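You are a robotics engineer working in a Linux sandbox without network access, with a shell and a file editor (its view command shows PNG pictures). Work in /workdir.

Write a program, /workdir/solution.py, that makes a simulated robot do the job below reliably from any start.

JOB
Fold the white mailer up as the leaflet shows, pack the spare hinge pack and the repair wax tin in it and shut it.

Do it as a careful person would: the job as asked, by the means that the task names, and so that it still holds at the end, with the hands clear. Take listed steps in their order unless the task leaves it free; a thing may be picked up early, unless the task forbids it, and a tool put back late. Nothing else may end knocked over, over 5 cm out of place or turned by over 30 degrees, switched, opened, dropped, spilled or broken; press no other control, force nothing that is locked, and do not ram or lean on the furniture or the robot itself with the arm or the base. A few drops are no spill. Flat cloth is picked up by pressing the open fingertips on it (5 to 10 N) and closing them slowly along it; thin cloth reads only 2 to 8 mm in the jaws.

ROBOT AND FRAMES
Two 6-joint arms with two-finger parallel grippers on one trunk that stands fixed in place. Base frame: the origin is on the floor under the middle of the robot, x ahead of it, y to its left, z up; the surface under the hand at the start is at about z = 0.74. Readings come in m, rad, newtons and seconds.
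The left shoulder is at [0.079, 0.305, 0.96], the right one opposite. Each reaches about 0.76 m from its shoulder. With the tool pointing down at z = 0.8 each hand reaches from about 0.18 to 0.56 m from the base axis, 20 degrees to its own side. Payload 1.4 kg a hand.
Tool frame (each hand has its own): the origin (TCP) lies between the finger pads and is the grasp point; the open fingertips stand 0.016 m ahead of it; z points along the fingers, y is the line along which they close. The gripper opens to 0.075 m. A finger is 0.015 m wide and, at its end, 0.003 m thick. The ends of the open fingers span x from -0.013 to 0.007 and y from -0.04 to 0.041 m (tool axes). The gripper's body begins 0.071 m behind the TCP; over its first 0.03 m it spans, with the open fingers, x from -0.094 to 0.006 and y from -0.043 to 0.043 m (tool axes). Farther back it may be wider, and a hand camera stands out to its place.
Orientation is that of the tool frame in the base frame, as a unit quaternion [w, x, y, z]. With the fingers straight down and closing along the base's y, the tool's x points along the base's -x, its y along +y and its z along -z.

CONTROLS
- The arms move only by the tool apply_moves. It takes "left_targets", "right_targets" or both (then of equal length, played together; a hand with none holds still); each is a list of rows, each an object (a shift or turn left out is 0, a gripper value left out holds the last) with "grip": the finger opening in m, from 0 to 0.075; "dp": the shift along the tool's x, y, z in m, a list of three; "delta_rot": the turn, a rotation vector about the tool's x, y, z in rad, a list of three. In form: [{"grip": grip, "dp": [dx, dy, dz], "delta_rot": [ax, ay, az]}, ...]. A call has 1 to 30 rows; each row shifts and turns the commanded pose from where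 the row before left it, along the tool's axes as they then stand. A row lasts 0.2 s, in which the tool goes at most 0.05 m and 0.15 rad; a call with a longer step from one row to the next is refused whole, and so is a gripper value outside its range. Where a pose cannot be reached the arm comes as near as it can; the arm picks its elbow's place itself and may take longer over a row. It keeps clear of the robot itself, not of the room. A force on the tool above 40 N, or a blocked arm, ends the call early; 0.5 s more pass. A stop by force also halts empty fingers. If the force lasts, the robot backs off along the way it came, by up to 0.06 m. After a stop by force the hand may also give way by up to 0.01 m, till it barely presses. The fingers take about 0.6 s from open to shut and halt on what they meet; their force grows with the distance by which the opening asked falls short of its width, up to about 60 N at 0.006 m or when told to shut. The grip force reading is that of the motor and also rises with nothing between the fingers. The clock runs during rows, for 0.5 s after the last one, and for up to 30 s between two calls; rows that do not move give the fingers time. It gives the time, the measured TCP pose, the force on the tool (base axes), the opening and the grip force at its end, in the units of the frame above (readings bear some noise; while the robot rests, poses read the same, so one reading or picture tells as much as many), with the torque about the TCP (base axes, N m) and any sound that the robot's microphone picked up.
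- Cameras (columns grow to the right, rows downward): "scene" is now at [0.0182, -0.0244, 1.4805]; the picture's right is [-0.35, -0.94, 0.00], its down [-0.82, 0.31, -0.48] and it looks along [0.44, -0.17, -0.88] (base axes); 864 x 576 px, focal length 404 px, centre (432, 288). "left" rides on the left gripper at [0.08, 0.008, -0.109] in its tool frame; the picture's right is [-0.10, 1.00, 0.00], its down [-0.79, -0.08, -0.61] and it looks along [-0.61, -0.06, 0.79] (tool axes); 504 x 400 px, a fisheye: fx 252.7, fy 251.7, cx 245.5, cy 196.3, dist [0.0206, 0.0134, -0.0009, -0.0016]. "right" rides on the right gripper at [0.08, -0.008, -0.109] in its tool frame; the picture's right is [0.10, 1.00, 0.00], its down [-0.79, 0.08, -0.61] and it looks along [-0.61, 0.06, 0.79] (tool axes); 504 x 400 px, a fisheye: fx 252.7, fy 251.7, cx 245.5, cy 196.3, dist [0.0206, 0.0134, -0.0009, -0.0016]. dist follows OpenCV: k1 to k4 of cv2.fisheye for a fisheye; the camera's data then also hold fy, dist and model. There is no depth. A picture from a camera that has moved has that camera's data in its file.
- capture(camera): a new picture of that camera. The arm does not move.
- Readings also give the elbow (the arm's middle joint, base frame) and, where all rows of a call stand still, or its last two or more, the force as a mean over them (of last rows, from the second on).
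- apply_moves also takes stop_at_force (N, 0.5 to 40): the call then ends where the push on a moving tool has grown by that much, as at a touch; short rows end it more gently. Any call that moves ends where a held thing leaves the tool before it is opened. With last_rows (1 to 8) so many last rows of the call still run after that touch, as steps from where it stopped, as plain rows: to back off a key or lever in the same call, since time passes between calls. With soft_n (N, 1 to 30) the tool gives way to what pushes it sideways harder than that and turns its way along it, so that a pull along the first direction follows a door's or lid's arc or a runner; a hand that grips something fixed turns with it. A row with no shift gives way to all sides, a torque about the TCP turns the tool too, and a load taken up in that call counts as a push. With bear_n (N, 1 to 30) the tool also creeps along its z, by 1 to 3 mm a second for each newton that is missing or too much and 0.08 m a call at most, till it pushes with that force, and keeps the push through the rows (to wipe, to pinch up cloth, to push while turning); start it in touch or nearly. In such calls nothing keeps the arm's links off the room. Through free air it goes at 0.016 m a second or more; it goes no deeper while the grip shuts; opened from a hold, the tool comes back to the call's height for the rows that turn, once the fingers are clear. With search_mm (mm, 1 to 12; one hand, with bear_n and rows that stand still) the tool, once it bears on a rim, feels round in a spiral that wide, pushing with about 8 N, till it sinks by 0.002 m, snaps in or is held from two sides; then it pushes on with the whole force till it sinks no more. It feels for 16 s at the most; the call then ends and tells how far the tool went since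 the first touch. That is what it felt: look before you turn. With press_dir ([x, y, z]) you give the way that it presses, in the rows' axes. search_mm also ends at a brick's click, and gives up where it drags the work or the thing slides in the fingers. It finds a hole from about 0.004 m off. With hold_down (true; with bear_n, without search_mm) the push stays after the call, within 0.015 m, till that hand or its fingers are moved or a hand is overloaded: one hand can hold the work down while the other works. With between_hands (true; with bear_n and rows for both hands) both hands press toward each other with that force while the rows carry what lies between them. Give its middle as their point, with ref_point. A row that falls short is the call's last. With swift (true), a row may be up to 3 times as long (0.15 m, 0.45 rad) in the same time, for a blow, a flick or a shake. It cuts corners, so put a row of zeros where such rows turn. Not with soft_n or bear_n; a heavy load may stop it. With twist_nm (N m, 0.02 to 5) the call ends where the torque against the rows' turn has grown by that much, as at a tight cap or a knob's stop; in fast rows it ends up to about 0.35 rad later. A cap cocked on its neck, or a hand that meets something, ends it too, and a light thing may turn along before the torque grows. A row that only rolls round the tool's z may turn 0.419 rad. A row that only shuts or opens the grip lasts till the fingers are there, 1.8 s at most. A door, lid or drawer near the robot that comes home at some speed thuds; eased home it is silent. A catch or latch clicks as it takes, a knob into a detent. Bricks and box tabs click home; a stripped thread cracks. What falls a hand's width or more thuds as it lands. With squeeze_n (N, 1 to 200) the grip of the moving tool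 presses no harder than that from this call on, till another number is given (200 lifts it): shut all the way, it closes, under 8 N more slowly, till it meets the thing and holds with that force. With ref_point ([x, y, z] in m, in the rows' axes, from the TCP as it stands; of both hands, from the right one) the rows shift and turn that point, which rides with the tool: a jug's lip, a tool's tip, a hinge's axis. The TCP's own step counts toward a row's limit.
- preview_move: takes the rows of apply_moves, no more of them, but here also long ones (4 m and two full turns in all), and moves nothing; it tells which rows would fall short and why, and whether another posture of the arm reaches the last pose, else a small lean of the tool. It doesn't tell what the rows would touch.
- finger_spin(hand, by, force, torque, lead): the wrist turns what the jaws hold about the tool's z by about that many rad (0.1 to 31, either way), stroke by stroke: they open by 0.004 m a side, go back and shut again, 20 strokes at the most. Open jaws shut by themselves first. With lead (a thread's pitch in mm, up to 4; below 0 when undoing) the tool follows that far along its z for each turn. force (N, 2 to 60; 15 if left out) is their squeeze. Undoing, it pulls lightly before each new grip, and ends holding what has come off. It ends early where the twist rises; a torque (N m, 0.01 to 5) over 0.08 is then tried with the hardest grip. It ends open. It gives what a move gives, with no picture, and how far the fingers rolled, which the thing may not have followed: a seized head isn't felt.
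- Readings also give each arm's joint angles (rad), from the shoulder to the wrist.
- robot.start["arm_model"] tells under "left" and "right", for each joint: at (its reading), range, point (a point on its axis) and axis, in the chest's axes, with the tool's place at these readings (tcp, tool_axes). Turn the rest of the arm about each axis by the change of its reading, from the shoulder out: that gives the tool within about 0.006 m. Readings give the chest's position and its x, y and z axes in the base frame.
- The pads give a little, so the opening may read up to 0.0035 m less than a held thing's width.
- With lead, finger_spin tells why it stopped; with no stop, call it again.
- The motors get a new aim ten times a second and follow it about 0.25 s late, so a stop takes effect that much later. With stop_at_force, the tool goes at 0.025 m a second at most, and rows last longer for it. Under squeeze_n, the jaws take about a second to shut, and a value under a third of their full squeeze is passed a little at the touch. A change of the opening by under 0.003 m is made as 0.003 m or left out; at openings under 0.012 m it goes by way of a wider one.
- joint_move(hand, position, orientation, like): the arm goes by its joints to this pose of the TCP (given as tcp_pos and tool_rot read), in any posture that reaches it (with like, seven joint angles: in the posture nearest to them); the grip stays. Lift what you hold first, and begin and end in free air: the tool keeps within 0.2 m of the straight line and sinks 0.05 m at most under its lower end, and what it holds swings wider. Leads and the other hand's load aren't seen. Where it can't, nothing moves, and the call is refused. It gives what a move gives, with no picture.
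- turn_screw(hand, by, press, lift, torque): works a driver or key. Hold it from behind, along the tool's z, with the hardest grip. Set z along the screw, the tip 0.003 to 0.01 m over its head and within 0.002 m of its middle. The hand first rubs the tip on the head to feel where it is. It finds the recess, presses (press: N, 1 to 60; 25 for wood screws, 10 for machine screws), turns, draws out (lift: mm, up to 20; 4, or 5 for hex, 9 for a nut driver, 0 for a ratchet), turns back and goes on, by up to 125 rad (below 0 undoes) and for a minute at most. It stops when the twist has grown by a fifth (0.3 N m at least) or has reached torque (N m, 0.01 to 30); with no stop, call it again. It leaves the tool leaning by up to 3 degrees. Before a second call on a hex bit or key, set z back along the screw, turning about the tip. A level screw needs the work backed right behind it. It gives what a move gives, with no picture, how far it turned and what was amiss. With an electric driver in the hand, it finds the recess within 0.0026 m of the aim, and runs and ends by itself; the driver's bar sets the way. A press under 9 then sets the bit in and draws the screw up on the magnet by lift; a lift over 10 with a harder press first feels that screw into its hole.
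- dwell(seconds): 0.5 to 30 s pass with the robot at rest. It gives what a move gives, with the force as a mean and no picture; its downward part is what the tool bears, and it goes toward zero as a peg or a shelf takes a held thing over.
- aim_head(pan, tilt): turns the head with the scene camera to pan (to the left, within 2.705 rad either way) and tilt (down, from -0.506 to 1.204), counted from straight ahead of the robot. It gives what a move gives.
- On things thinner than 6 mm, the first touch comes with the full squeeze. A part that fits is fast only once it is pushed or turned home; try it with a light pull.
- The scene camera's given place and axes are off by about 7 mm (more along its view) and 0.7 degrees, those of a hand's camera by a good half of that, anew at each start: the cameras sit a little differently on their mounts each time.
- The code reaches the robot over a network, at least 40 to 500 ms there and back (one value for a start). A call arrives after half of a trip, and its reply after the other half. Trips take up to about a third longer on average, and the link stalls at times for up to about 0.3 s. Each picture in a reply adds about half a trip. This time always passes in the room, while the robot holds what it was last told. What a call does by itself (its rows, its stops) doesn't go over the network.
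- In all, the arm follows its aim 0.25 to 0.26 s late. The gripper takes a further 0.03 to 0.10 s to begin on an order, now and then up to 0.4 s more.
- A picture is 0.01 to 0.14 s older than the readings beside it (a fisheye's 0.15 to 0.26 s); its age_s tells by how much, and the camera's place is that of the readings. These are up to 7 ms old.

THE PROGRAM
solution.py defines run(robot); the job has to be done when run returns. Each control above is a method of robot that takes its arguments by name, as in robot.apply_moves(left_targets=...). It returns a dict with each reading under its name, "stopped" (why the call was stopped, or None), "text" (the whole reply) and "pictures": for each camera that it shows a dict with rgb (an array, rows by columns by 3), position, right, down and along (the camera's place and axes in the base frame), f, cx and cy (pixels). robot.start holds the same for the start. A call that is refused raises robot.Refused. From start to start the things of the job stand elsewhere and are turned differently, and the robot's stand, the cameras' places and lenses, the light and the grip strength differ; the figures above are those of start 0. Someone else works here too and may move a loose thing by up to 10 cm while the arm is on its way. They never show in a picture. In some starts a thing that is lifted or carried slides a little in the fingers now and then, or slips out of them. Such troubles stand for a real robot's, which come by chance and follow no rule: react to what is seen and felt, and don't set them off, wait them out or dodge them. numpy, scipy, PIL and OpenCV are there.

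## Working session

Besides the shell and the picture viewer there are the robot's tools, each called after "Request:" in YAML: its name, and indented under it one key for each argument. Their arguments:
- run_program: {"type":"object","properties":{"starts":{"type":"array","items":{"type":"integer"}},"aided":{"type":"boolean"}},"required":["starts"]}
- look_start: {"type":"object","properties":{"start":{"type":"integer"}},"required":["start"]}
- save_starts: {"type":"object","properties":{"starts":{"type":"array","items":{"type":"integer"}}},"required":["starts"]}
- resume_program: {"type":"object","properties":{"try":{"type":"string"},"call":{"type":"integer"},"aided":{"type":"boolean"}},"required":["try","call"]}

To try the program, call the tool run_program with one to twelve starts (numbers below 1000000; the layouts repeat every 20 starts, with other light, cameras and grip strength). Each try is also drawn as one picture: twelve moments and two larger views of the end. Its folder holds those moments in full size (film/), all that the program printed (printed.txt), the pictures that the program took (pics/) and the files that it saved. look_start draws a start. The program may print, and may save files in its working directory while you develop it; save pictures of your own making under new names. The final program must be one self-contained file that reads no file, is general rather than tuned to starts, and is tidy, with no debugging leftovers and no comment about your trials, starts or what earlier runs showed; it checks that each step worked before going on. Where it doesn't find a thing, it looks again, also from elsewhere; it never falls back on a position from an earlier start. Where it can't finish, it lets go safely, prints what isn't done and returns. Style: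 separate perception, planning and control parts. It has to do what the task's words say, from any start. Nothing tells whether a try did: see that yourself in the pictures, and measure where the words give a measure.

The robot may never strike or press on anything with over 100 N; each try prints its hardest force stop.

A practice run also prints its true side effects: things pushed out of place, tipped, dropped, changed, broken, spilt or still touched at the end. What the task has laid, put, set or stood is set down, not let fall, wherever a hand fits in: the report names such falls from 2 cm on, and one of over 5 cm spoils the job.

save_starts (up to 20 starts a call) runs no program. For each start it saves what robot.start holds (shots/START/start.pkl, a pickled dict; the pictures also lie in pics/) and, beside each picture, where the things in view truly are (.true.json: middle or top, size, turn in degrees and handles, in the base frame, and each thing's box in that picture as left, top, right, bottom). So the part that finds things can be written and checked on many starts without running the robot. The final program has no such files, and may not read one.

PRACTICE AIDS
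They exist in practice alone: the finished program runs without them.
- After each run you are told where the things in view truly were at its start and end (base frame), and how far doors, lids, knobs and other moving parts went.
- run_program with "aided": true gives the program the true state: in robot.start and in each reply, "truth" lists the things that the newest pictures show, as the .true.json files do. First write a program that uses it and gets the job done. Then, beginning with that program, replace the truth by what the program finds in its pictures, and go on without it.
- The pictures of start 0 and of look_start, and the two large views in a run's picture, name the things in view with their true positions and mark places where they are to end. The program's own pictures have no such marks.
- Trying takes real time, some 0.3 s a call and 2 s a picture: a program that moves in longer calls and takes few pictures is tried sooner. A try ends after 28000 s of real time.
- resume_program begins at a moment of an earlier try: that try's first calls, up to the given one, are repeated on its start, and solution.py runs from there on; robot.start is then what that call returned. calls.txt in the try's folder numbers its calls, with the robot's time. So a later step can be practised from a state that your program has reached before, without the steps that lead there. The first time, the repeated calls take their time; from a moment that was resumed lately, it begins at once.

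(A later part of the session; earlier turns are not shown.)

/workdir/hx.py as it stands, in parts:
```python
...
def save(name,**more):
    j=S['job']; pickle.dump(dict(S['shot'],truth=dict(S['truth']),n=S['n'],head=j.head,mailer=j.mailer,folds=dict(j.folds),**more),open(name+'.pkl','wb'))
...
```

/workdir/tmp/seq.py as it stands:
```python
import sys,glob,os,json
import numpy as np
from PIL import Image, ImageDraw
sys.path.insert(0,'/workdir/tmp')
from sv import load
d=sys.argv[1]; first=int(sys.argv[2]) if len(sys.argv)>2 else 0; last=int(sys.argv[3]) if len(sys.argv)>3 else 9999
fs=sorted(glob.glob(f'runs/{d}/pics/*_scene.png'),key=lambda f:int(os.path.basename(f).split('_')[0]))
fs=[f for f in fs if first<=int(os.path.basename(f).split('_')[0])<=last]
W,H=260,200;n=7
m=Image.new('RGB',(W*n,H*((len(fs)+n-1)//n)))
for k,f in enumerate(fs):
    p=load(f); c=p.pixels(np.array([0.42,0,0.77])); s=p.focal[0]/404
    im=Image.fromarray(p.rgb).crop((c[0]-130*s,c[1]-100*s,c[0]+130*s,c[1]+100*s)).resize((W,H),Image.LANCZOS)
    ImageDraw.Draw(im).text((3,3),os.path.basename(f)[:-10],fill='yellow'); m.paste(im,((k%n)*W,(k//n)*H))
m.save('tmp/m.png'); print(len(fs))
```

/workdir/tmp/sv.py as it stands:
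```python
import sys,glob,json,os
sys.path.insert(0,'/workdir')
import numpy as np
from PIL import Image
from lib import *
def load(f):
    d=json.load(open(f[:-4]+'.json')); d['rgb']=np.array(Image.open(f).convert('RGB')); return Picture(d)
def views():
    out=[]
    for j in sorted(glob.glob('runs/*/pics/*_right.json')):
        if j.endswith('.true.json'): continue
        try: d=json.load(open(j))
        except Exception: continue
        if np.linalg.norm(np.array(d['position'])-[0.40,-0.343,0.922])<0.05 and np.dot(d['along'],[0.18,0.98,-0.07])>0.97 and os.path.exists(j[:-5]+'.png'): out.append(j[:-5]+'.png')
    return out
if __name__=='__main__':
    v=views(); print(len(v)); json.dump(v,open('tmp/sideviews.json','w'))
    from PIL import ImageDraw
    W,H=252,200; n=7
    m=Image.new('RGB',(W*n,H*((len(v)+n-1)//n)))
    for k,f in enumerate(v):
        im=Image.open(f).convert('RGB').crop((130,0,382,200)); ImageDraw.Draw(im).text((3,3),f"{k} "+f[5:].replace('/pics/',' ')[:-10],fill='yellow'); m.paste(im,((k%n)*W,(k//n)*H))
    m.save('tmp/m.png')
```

View /workdir/tmp/ends107.png

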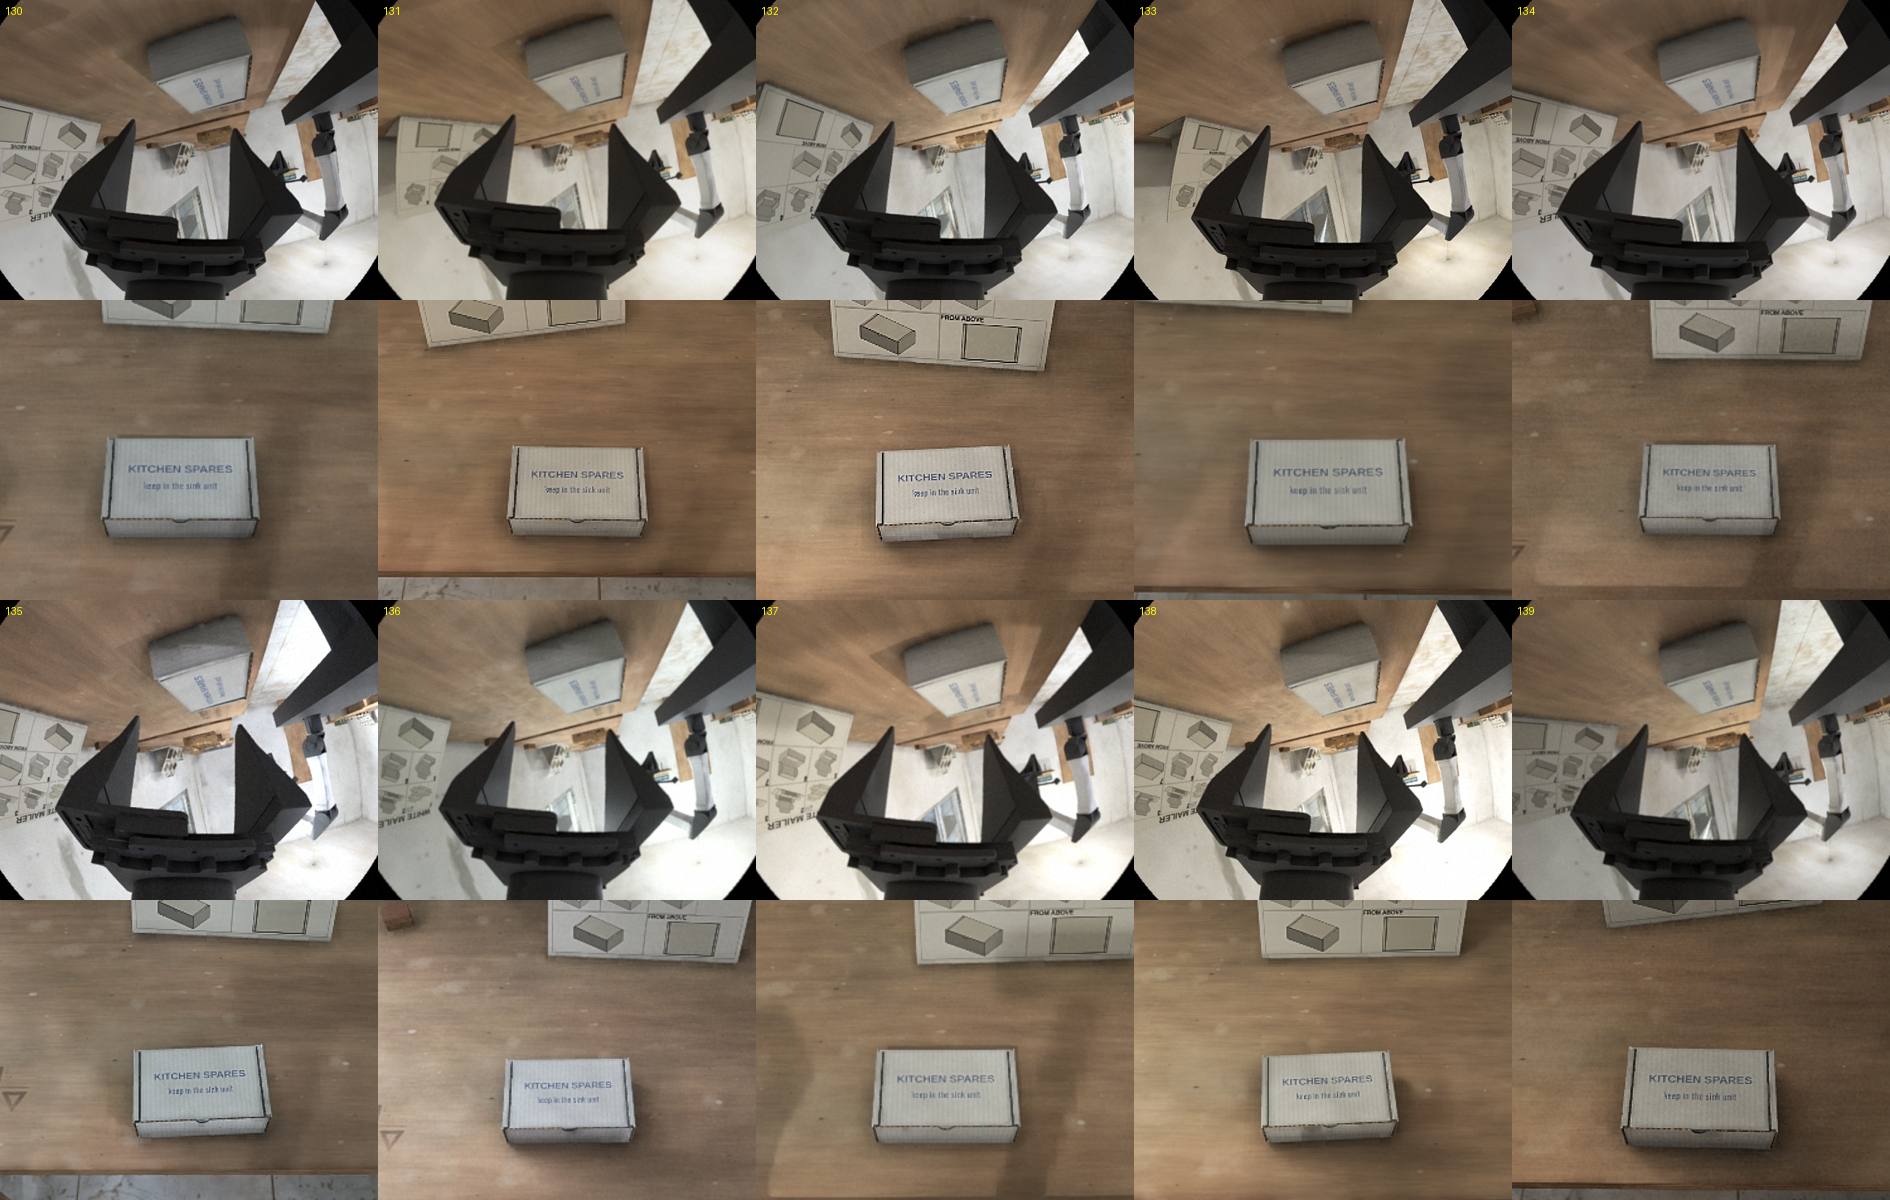

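View /workdir/tmp/inside107.png

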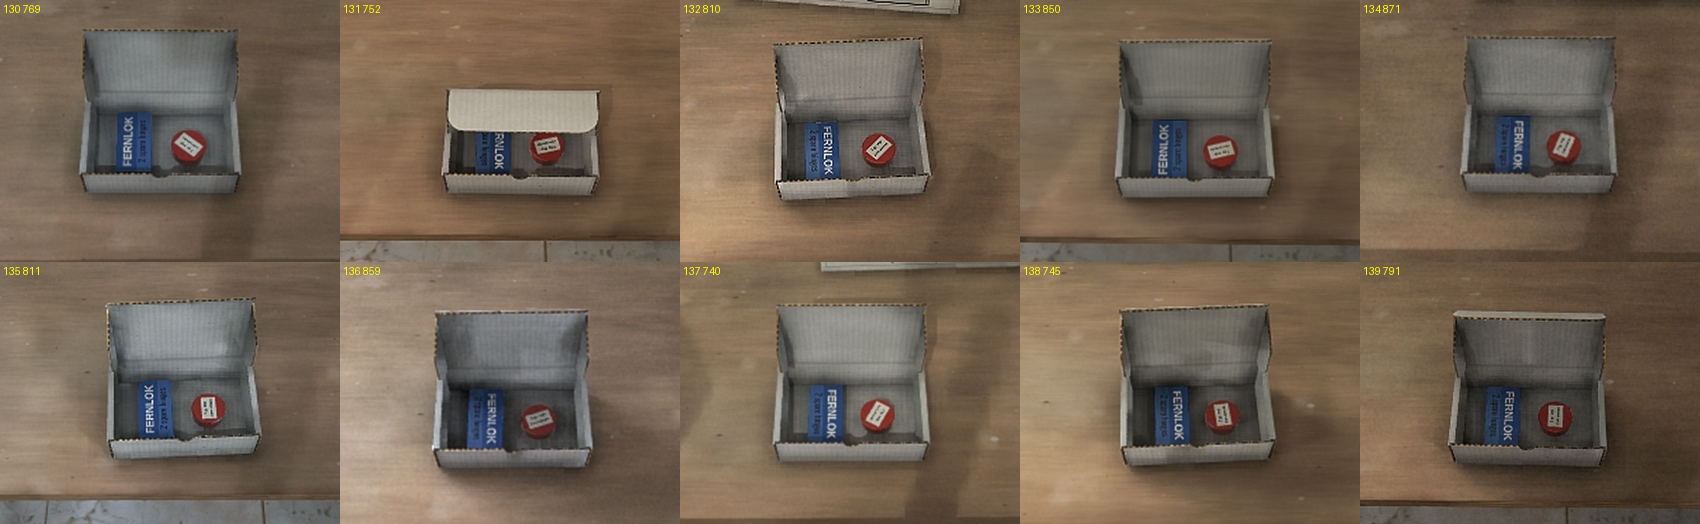

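```bash
cd /workdir && grep -n "jaws stand\|held back\|can't reach" solution.py; sed -n 1495,1545p solution.py; python tmp/seq.py 107_start132 130 9999; cp tmp/m.png tmp/s132.png; python - <<'E'
from PIL import Image
import glob
d='/workdir/runs/106_start123/pics/'
fs=[d+'635_scene.png',d+'648_scene.png',d+'637_right.png',d+'652_right.png']
M=Image.new('RGB',(4*450,330))
for i,f in enumerate(fs):
    M.paste(Image.open(f).convert('RGB').resize((450,330)),(i*450,0))
M.save('/workdir/tmp/slip.png')
E
```

```text
734:        raise Trouble(f"the {self.name} hand can't reach {np.round(aim.point, 3)}")
842:                raise Trouble(f"the {name} hand's jaws stand at {hand.width * 1000:.1f} mm")
844:                raise Trouble(f"the {name} hand is held back by {np.linalg.norm(hand.miss()) * 1000:.0f} mm")
    def park(self, *names):
        self.go(PARKED, *names)
        for name in names:
            self.body.anchor(name)

    def back_off(self, name):
        """Let a hand relax and let go, and draw it back along its fingers or, failing that, upward."""
        hand = self.hands[name]
        for upward in (False, True):
            here = hand.here()
            ways = [here.moved(UP * distance if upward else behind(here, distance)) for distance in (0.09, 0.05, 0.02)]
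            try:
                if hand.width > hand.grip + 0.001:
                    pinching_much = hand.grip < 0.006 < hand.width
                    opened = here.moved(0, grip=0.075 if pinching_much else hand.width + 0.02)
                    self.body.move({name: [here, opened]}, pace=0.015, wait=3)
                away = next((aim for aim in ways if hand.arm.readings_for(aim.tool) is not None), here)
                return self.body.move({name: [here, away]}, pace=0.015)
            except Trouble as trouble:
                print(f"on the way back, {trouble}")

    def retire(self, name, *postures):
        """Bring a hand from its work to its parking place."""
        self.back_off(name)
        for posture_angles in (*postures, PARKED, PARKED):
            try:
                self.go(posture_angles, name)
                if posture_angles == PARKED:
                    return self.body.anchor(name)
            except Trouble as trouble:
                print(f"on the way back, {trouble}")
        raise Trouble(f"the {name} hand can't be parked")

    @contextmanager
    def using(self, name, *way_back):
        """Whatever befalls a hand's work, the hand is parked afterwards; pictures then tell what was achieved."""
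        try:
            yield
        except Trouble as trouble:
            print(trouble)
        finally:
            self.retire(name, *way_back)

    def site(self, side):
        return Site(self.mailer, side, self.folds)

    def work(self, *steps):
        """Follow steps, each a hand's name, its plan and what the plan needs; then park the hands, the last first."""
        with ExitStack() as parking:
            busy = set()
            for name, plan, *needs in steps:
36
```

View /workdir/tmp/s132.png

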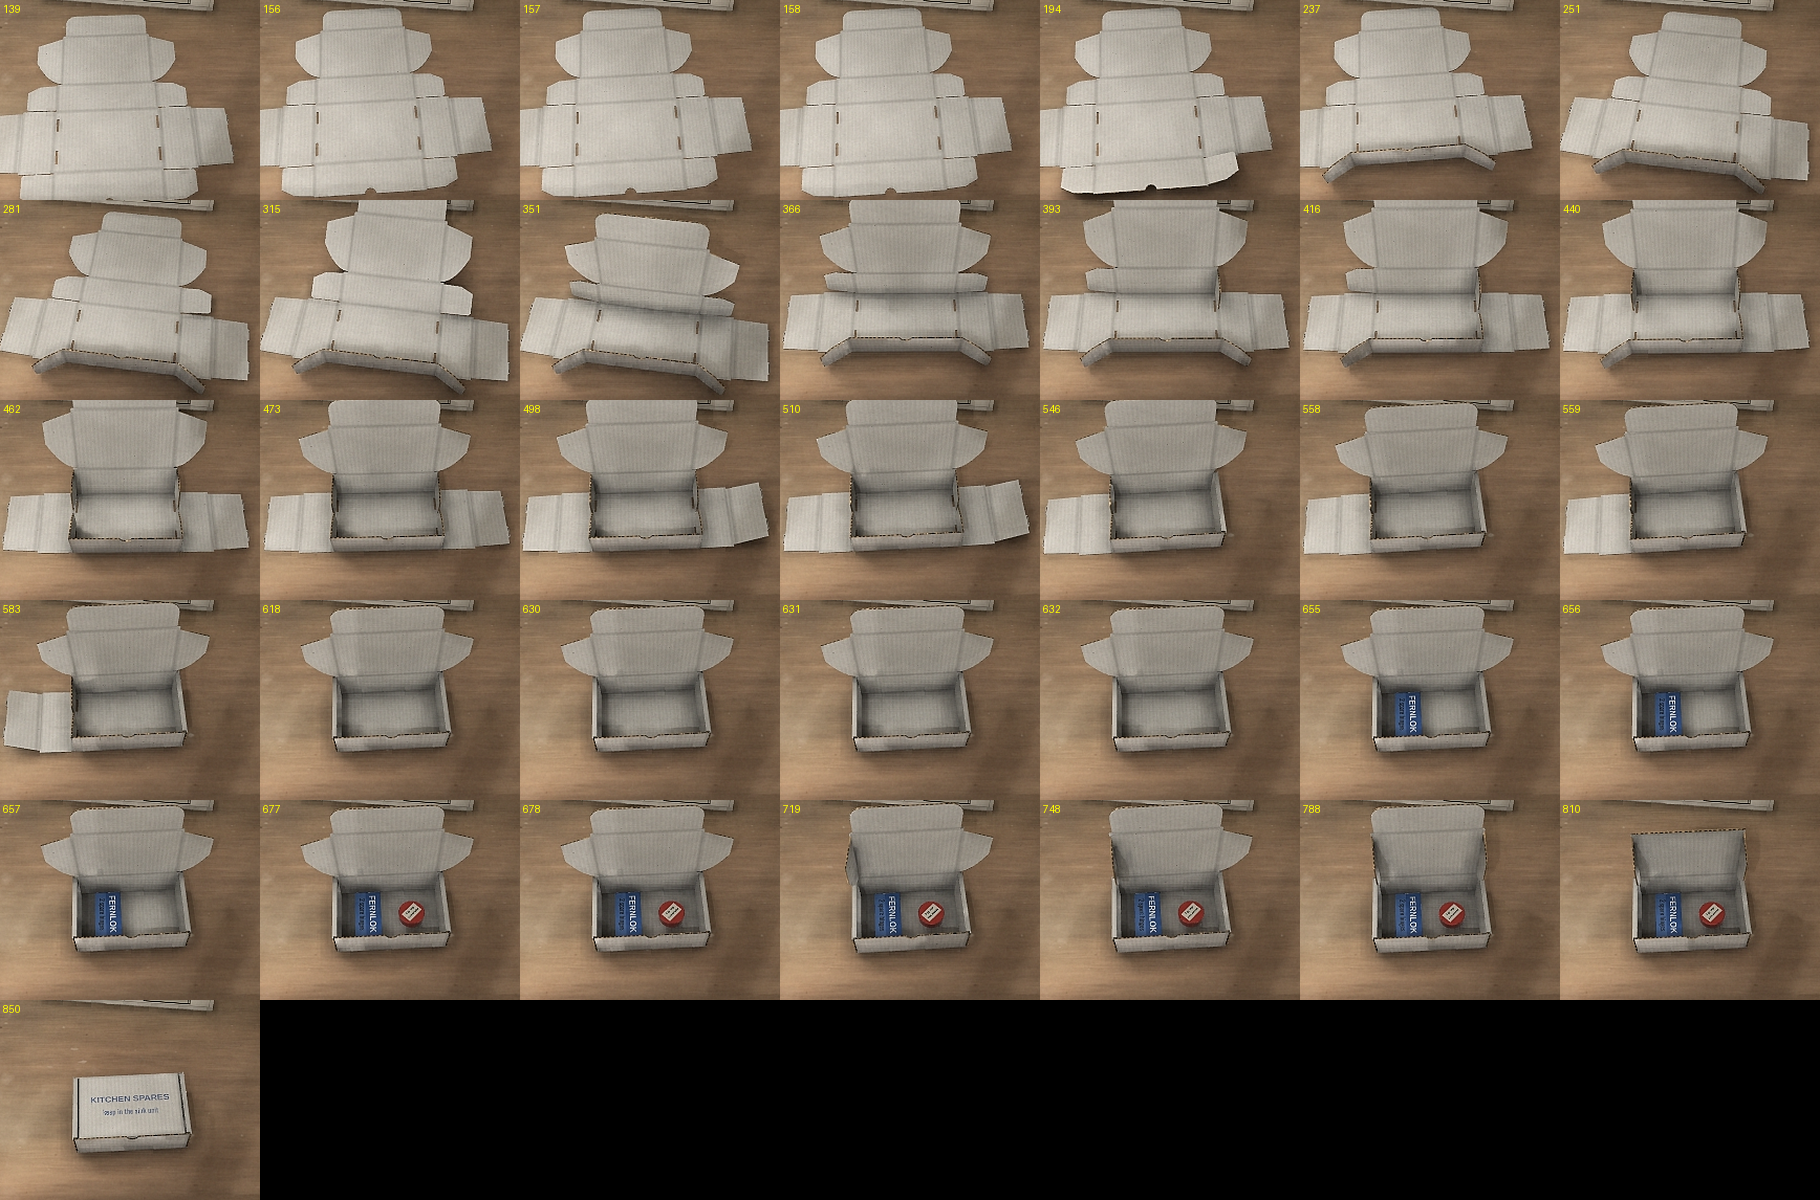

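View /workdir/tmp/slip.png

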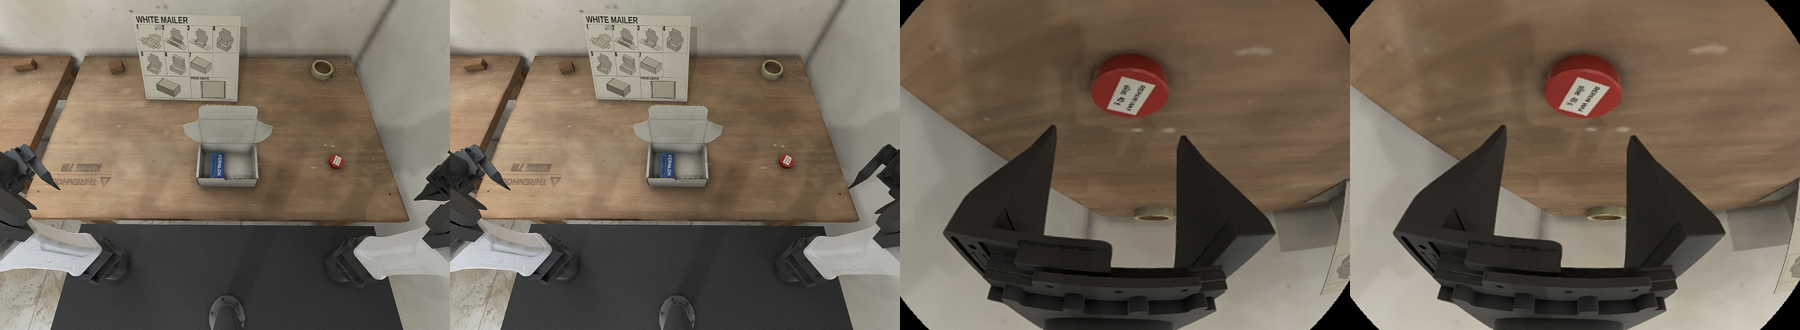

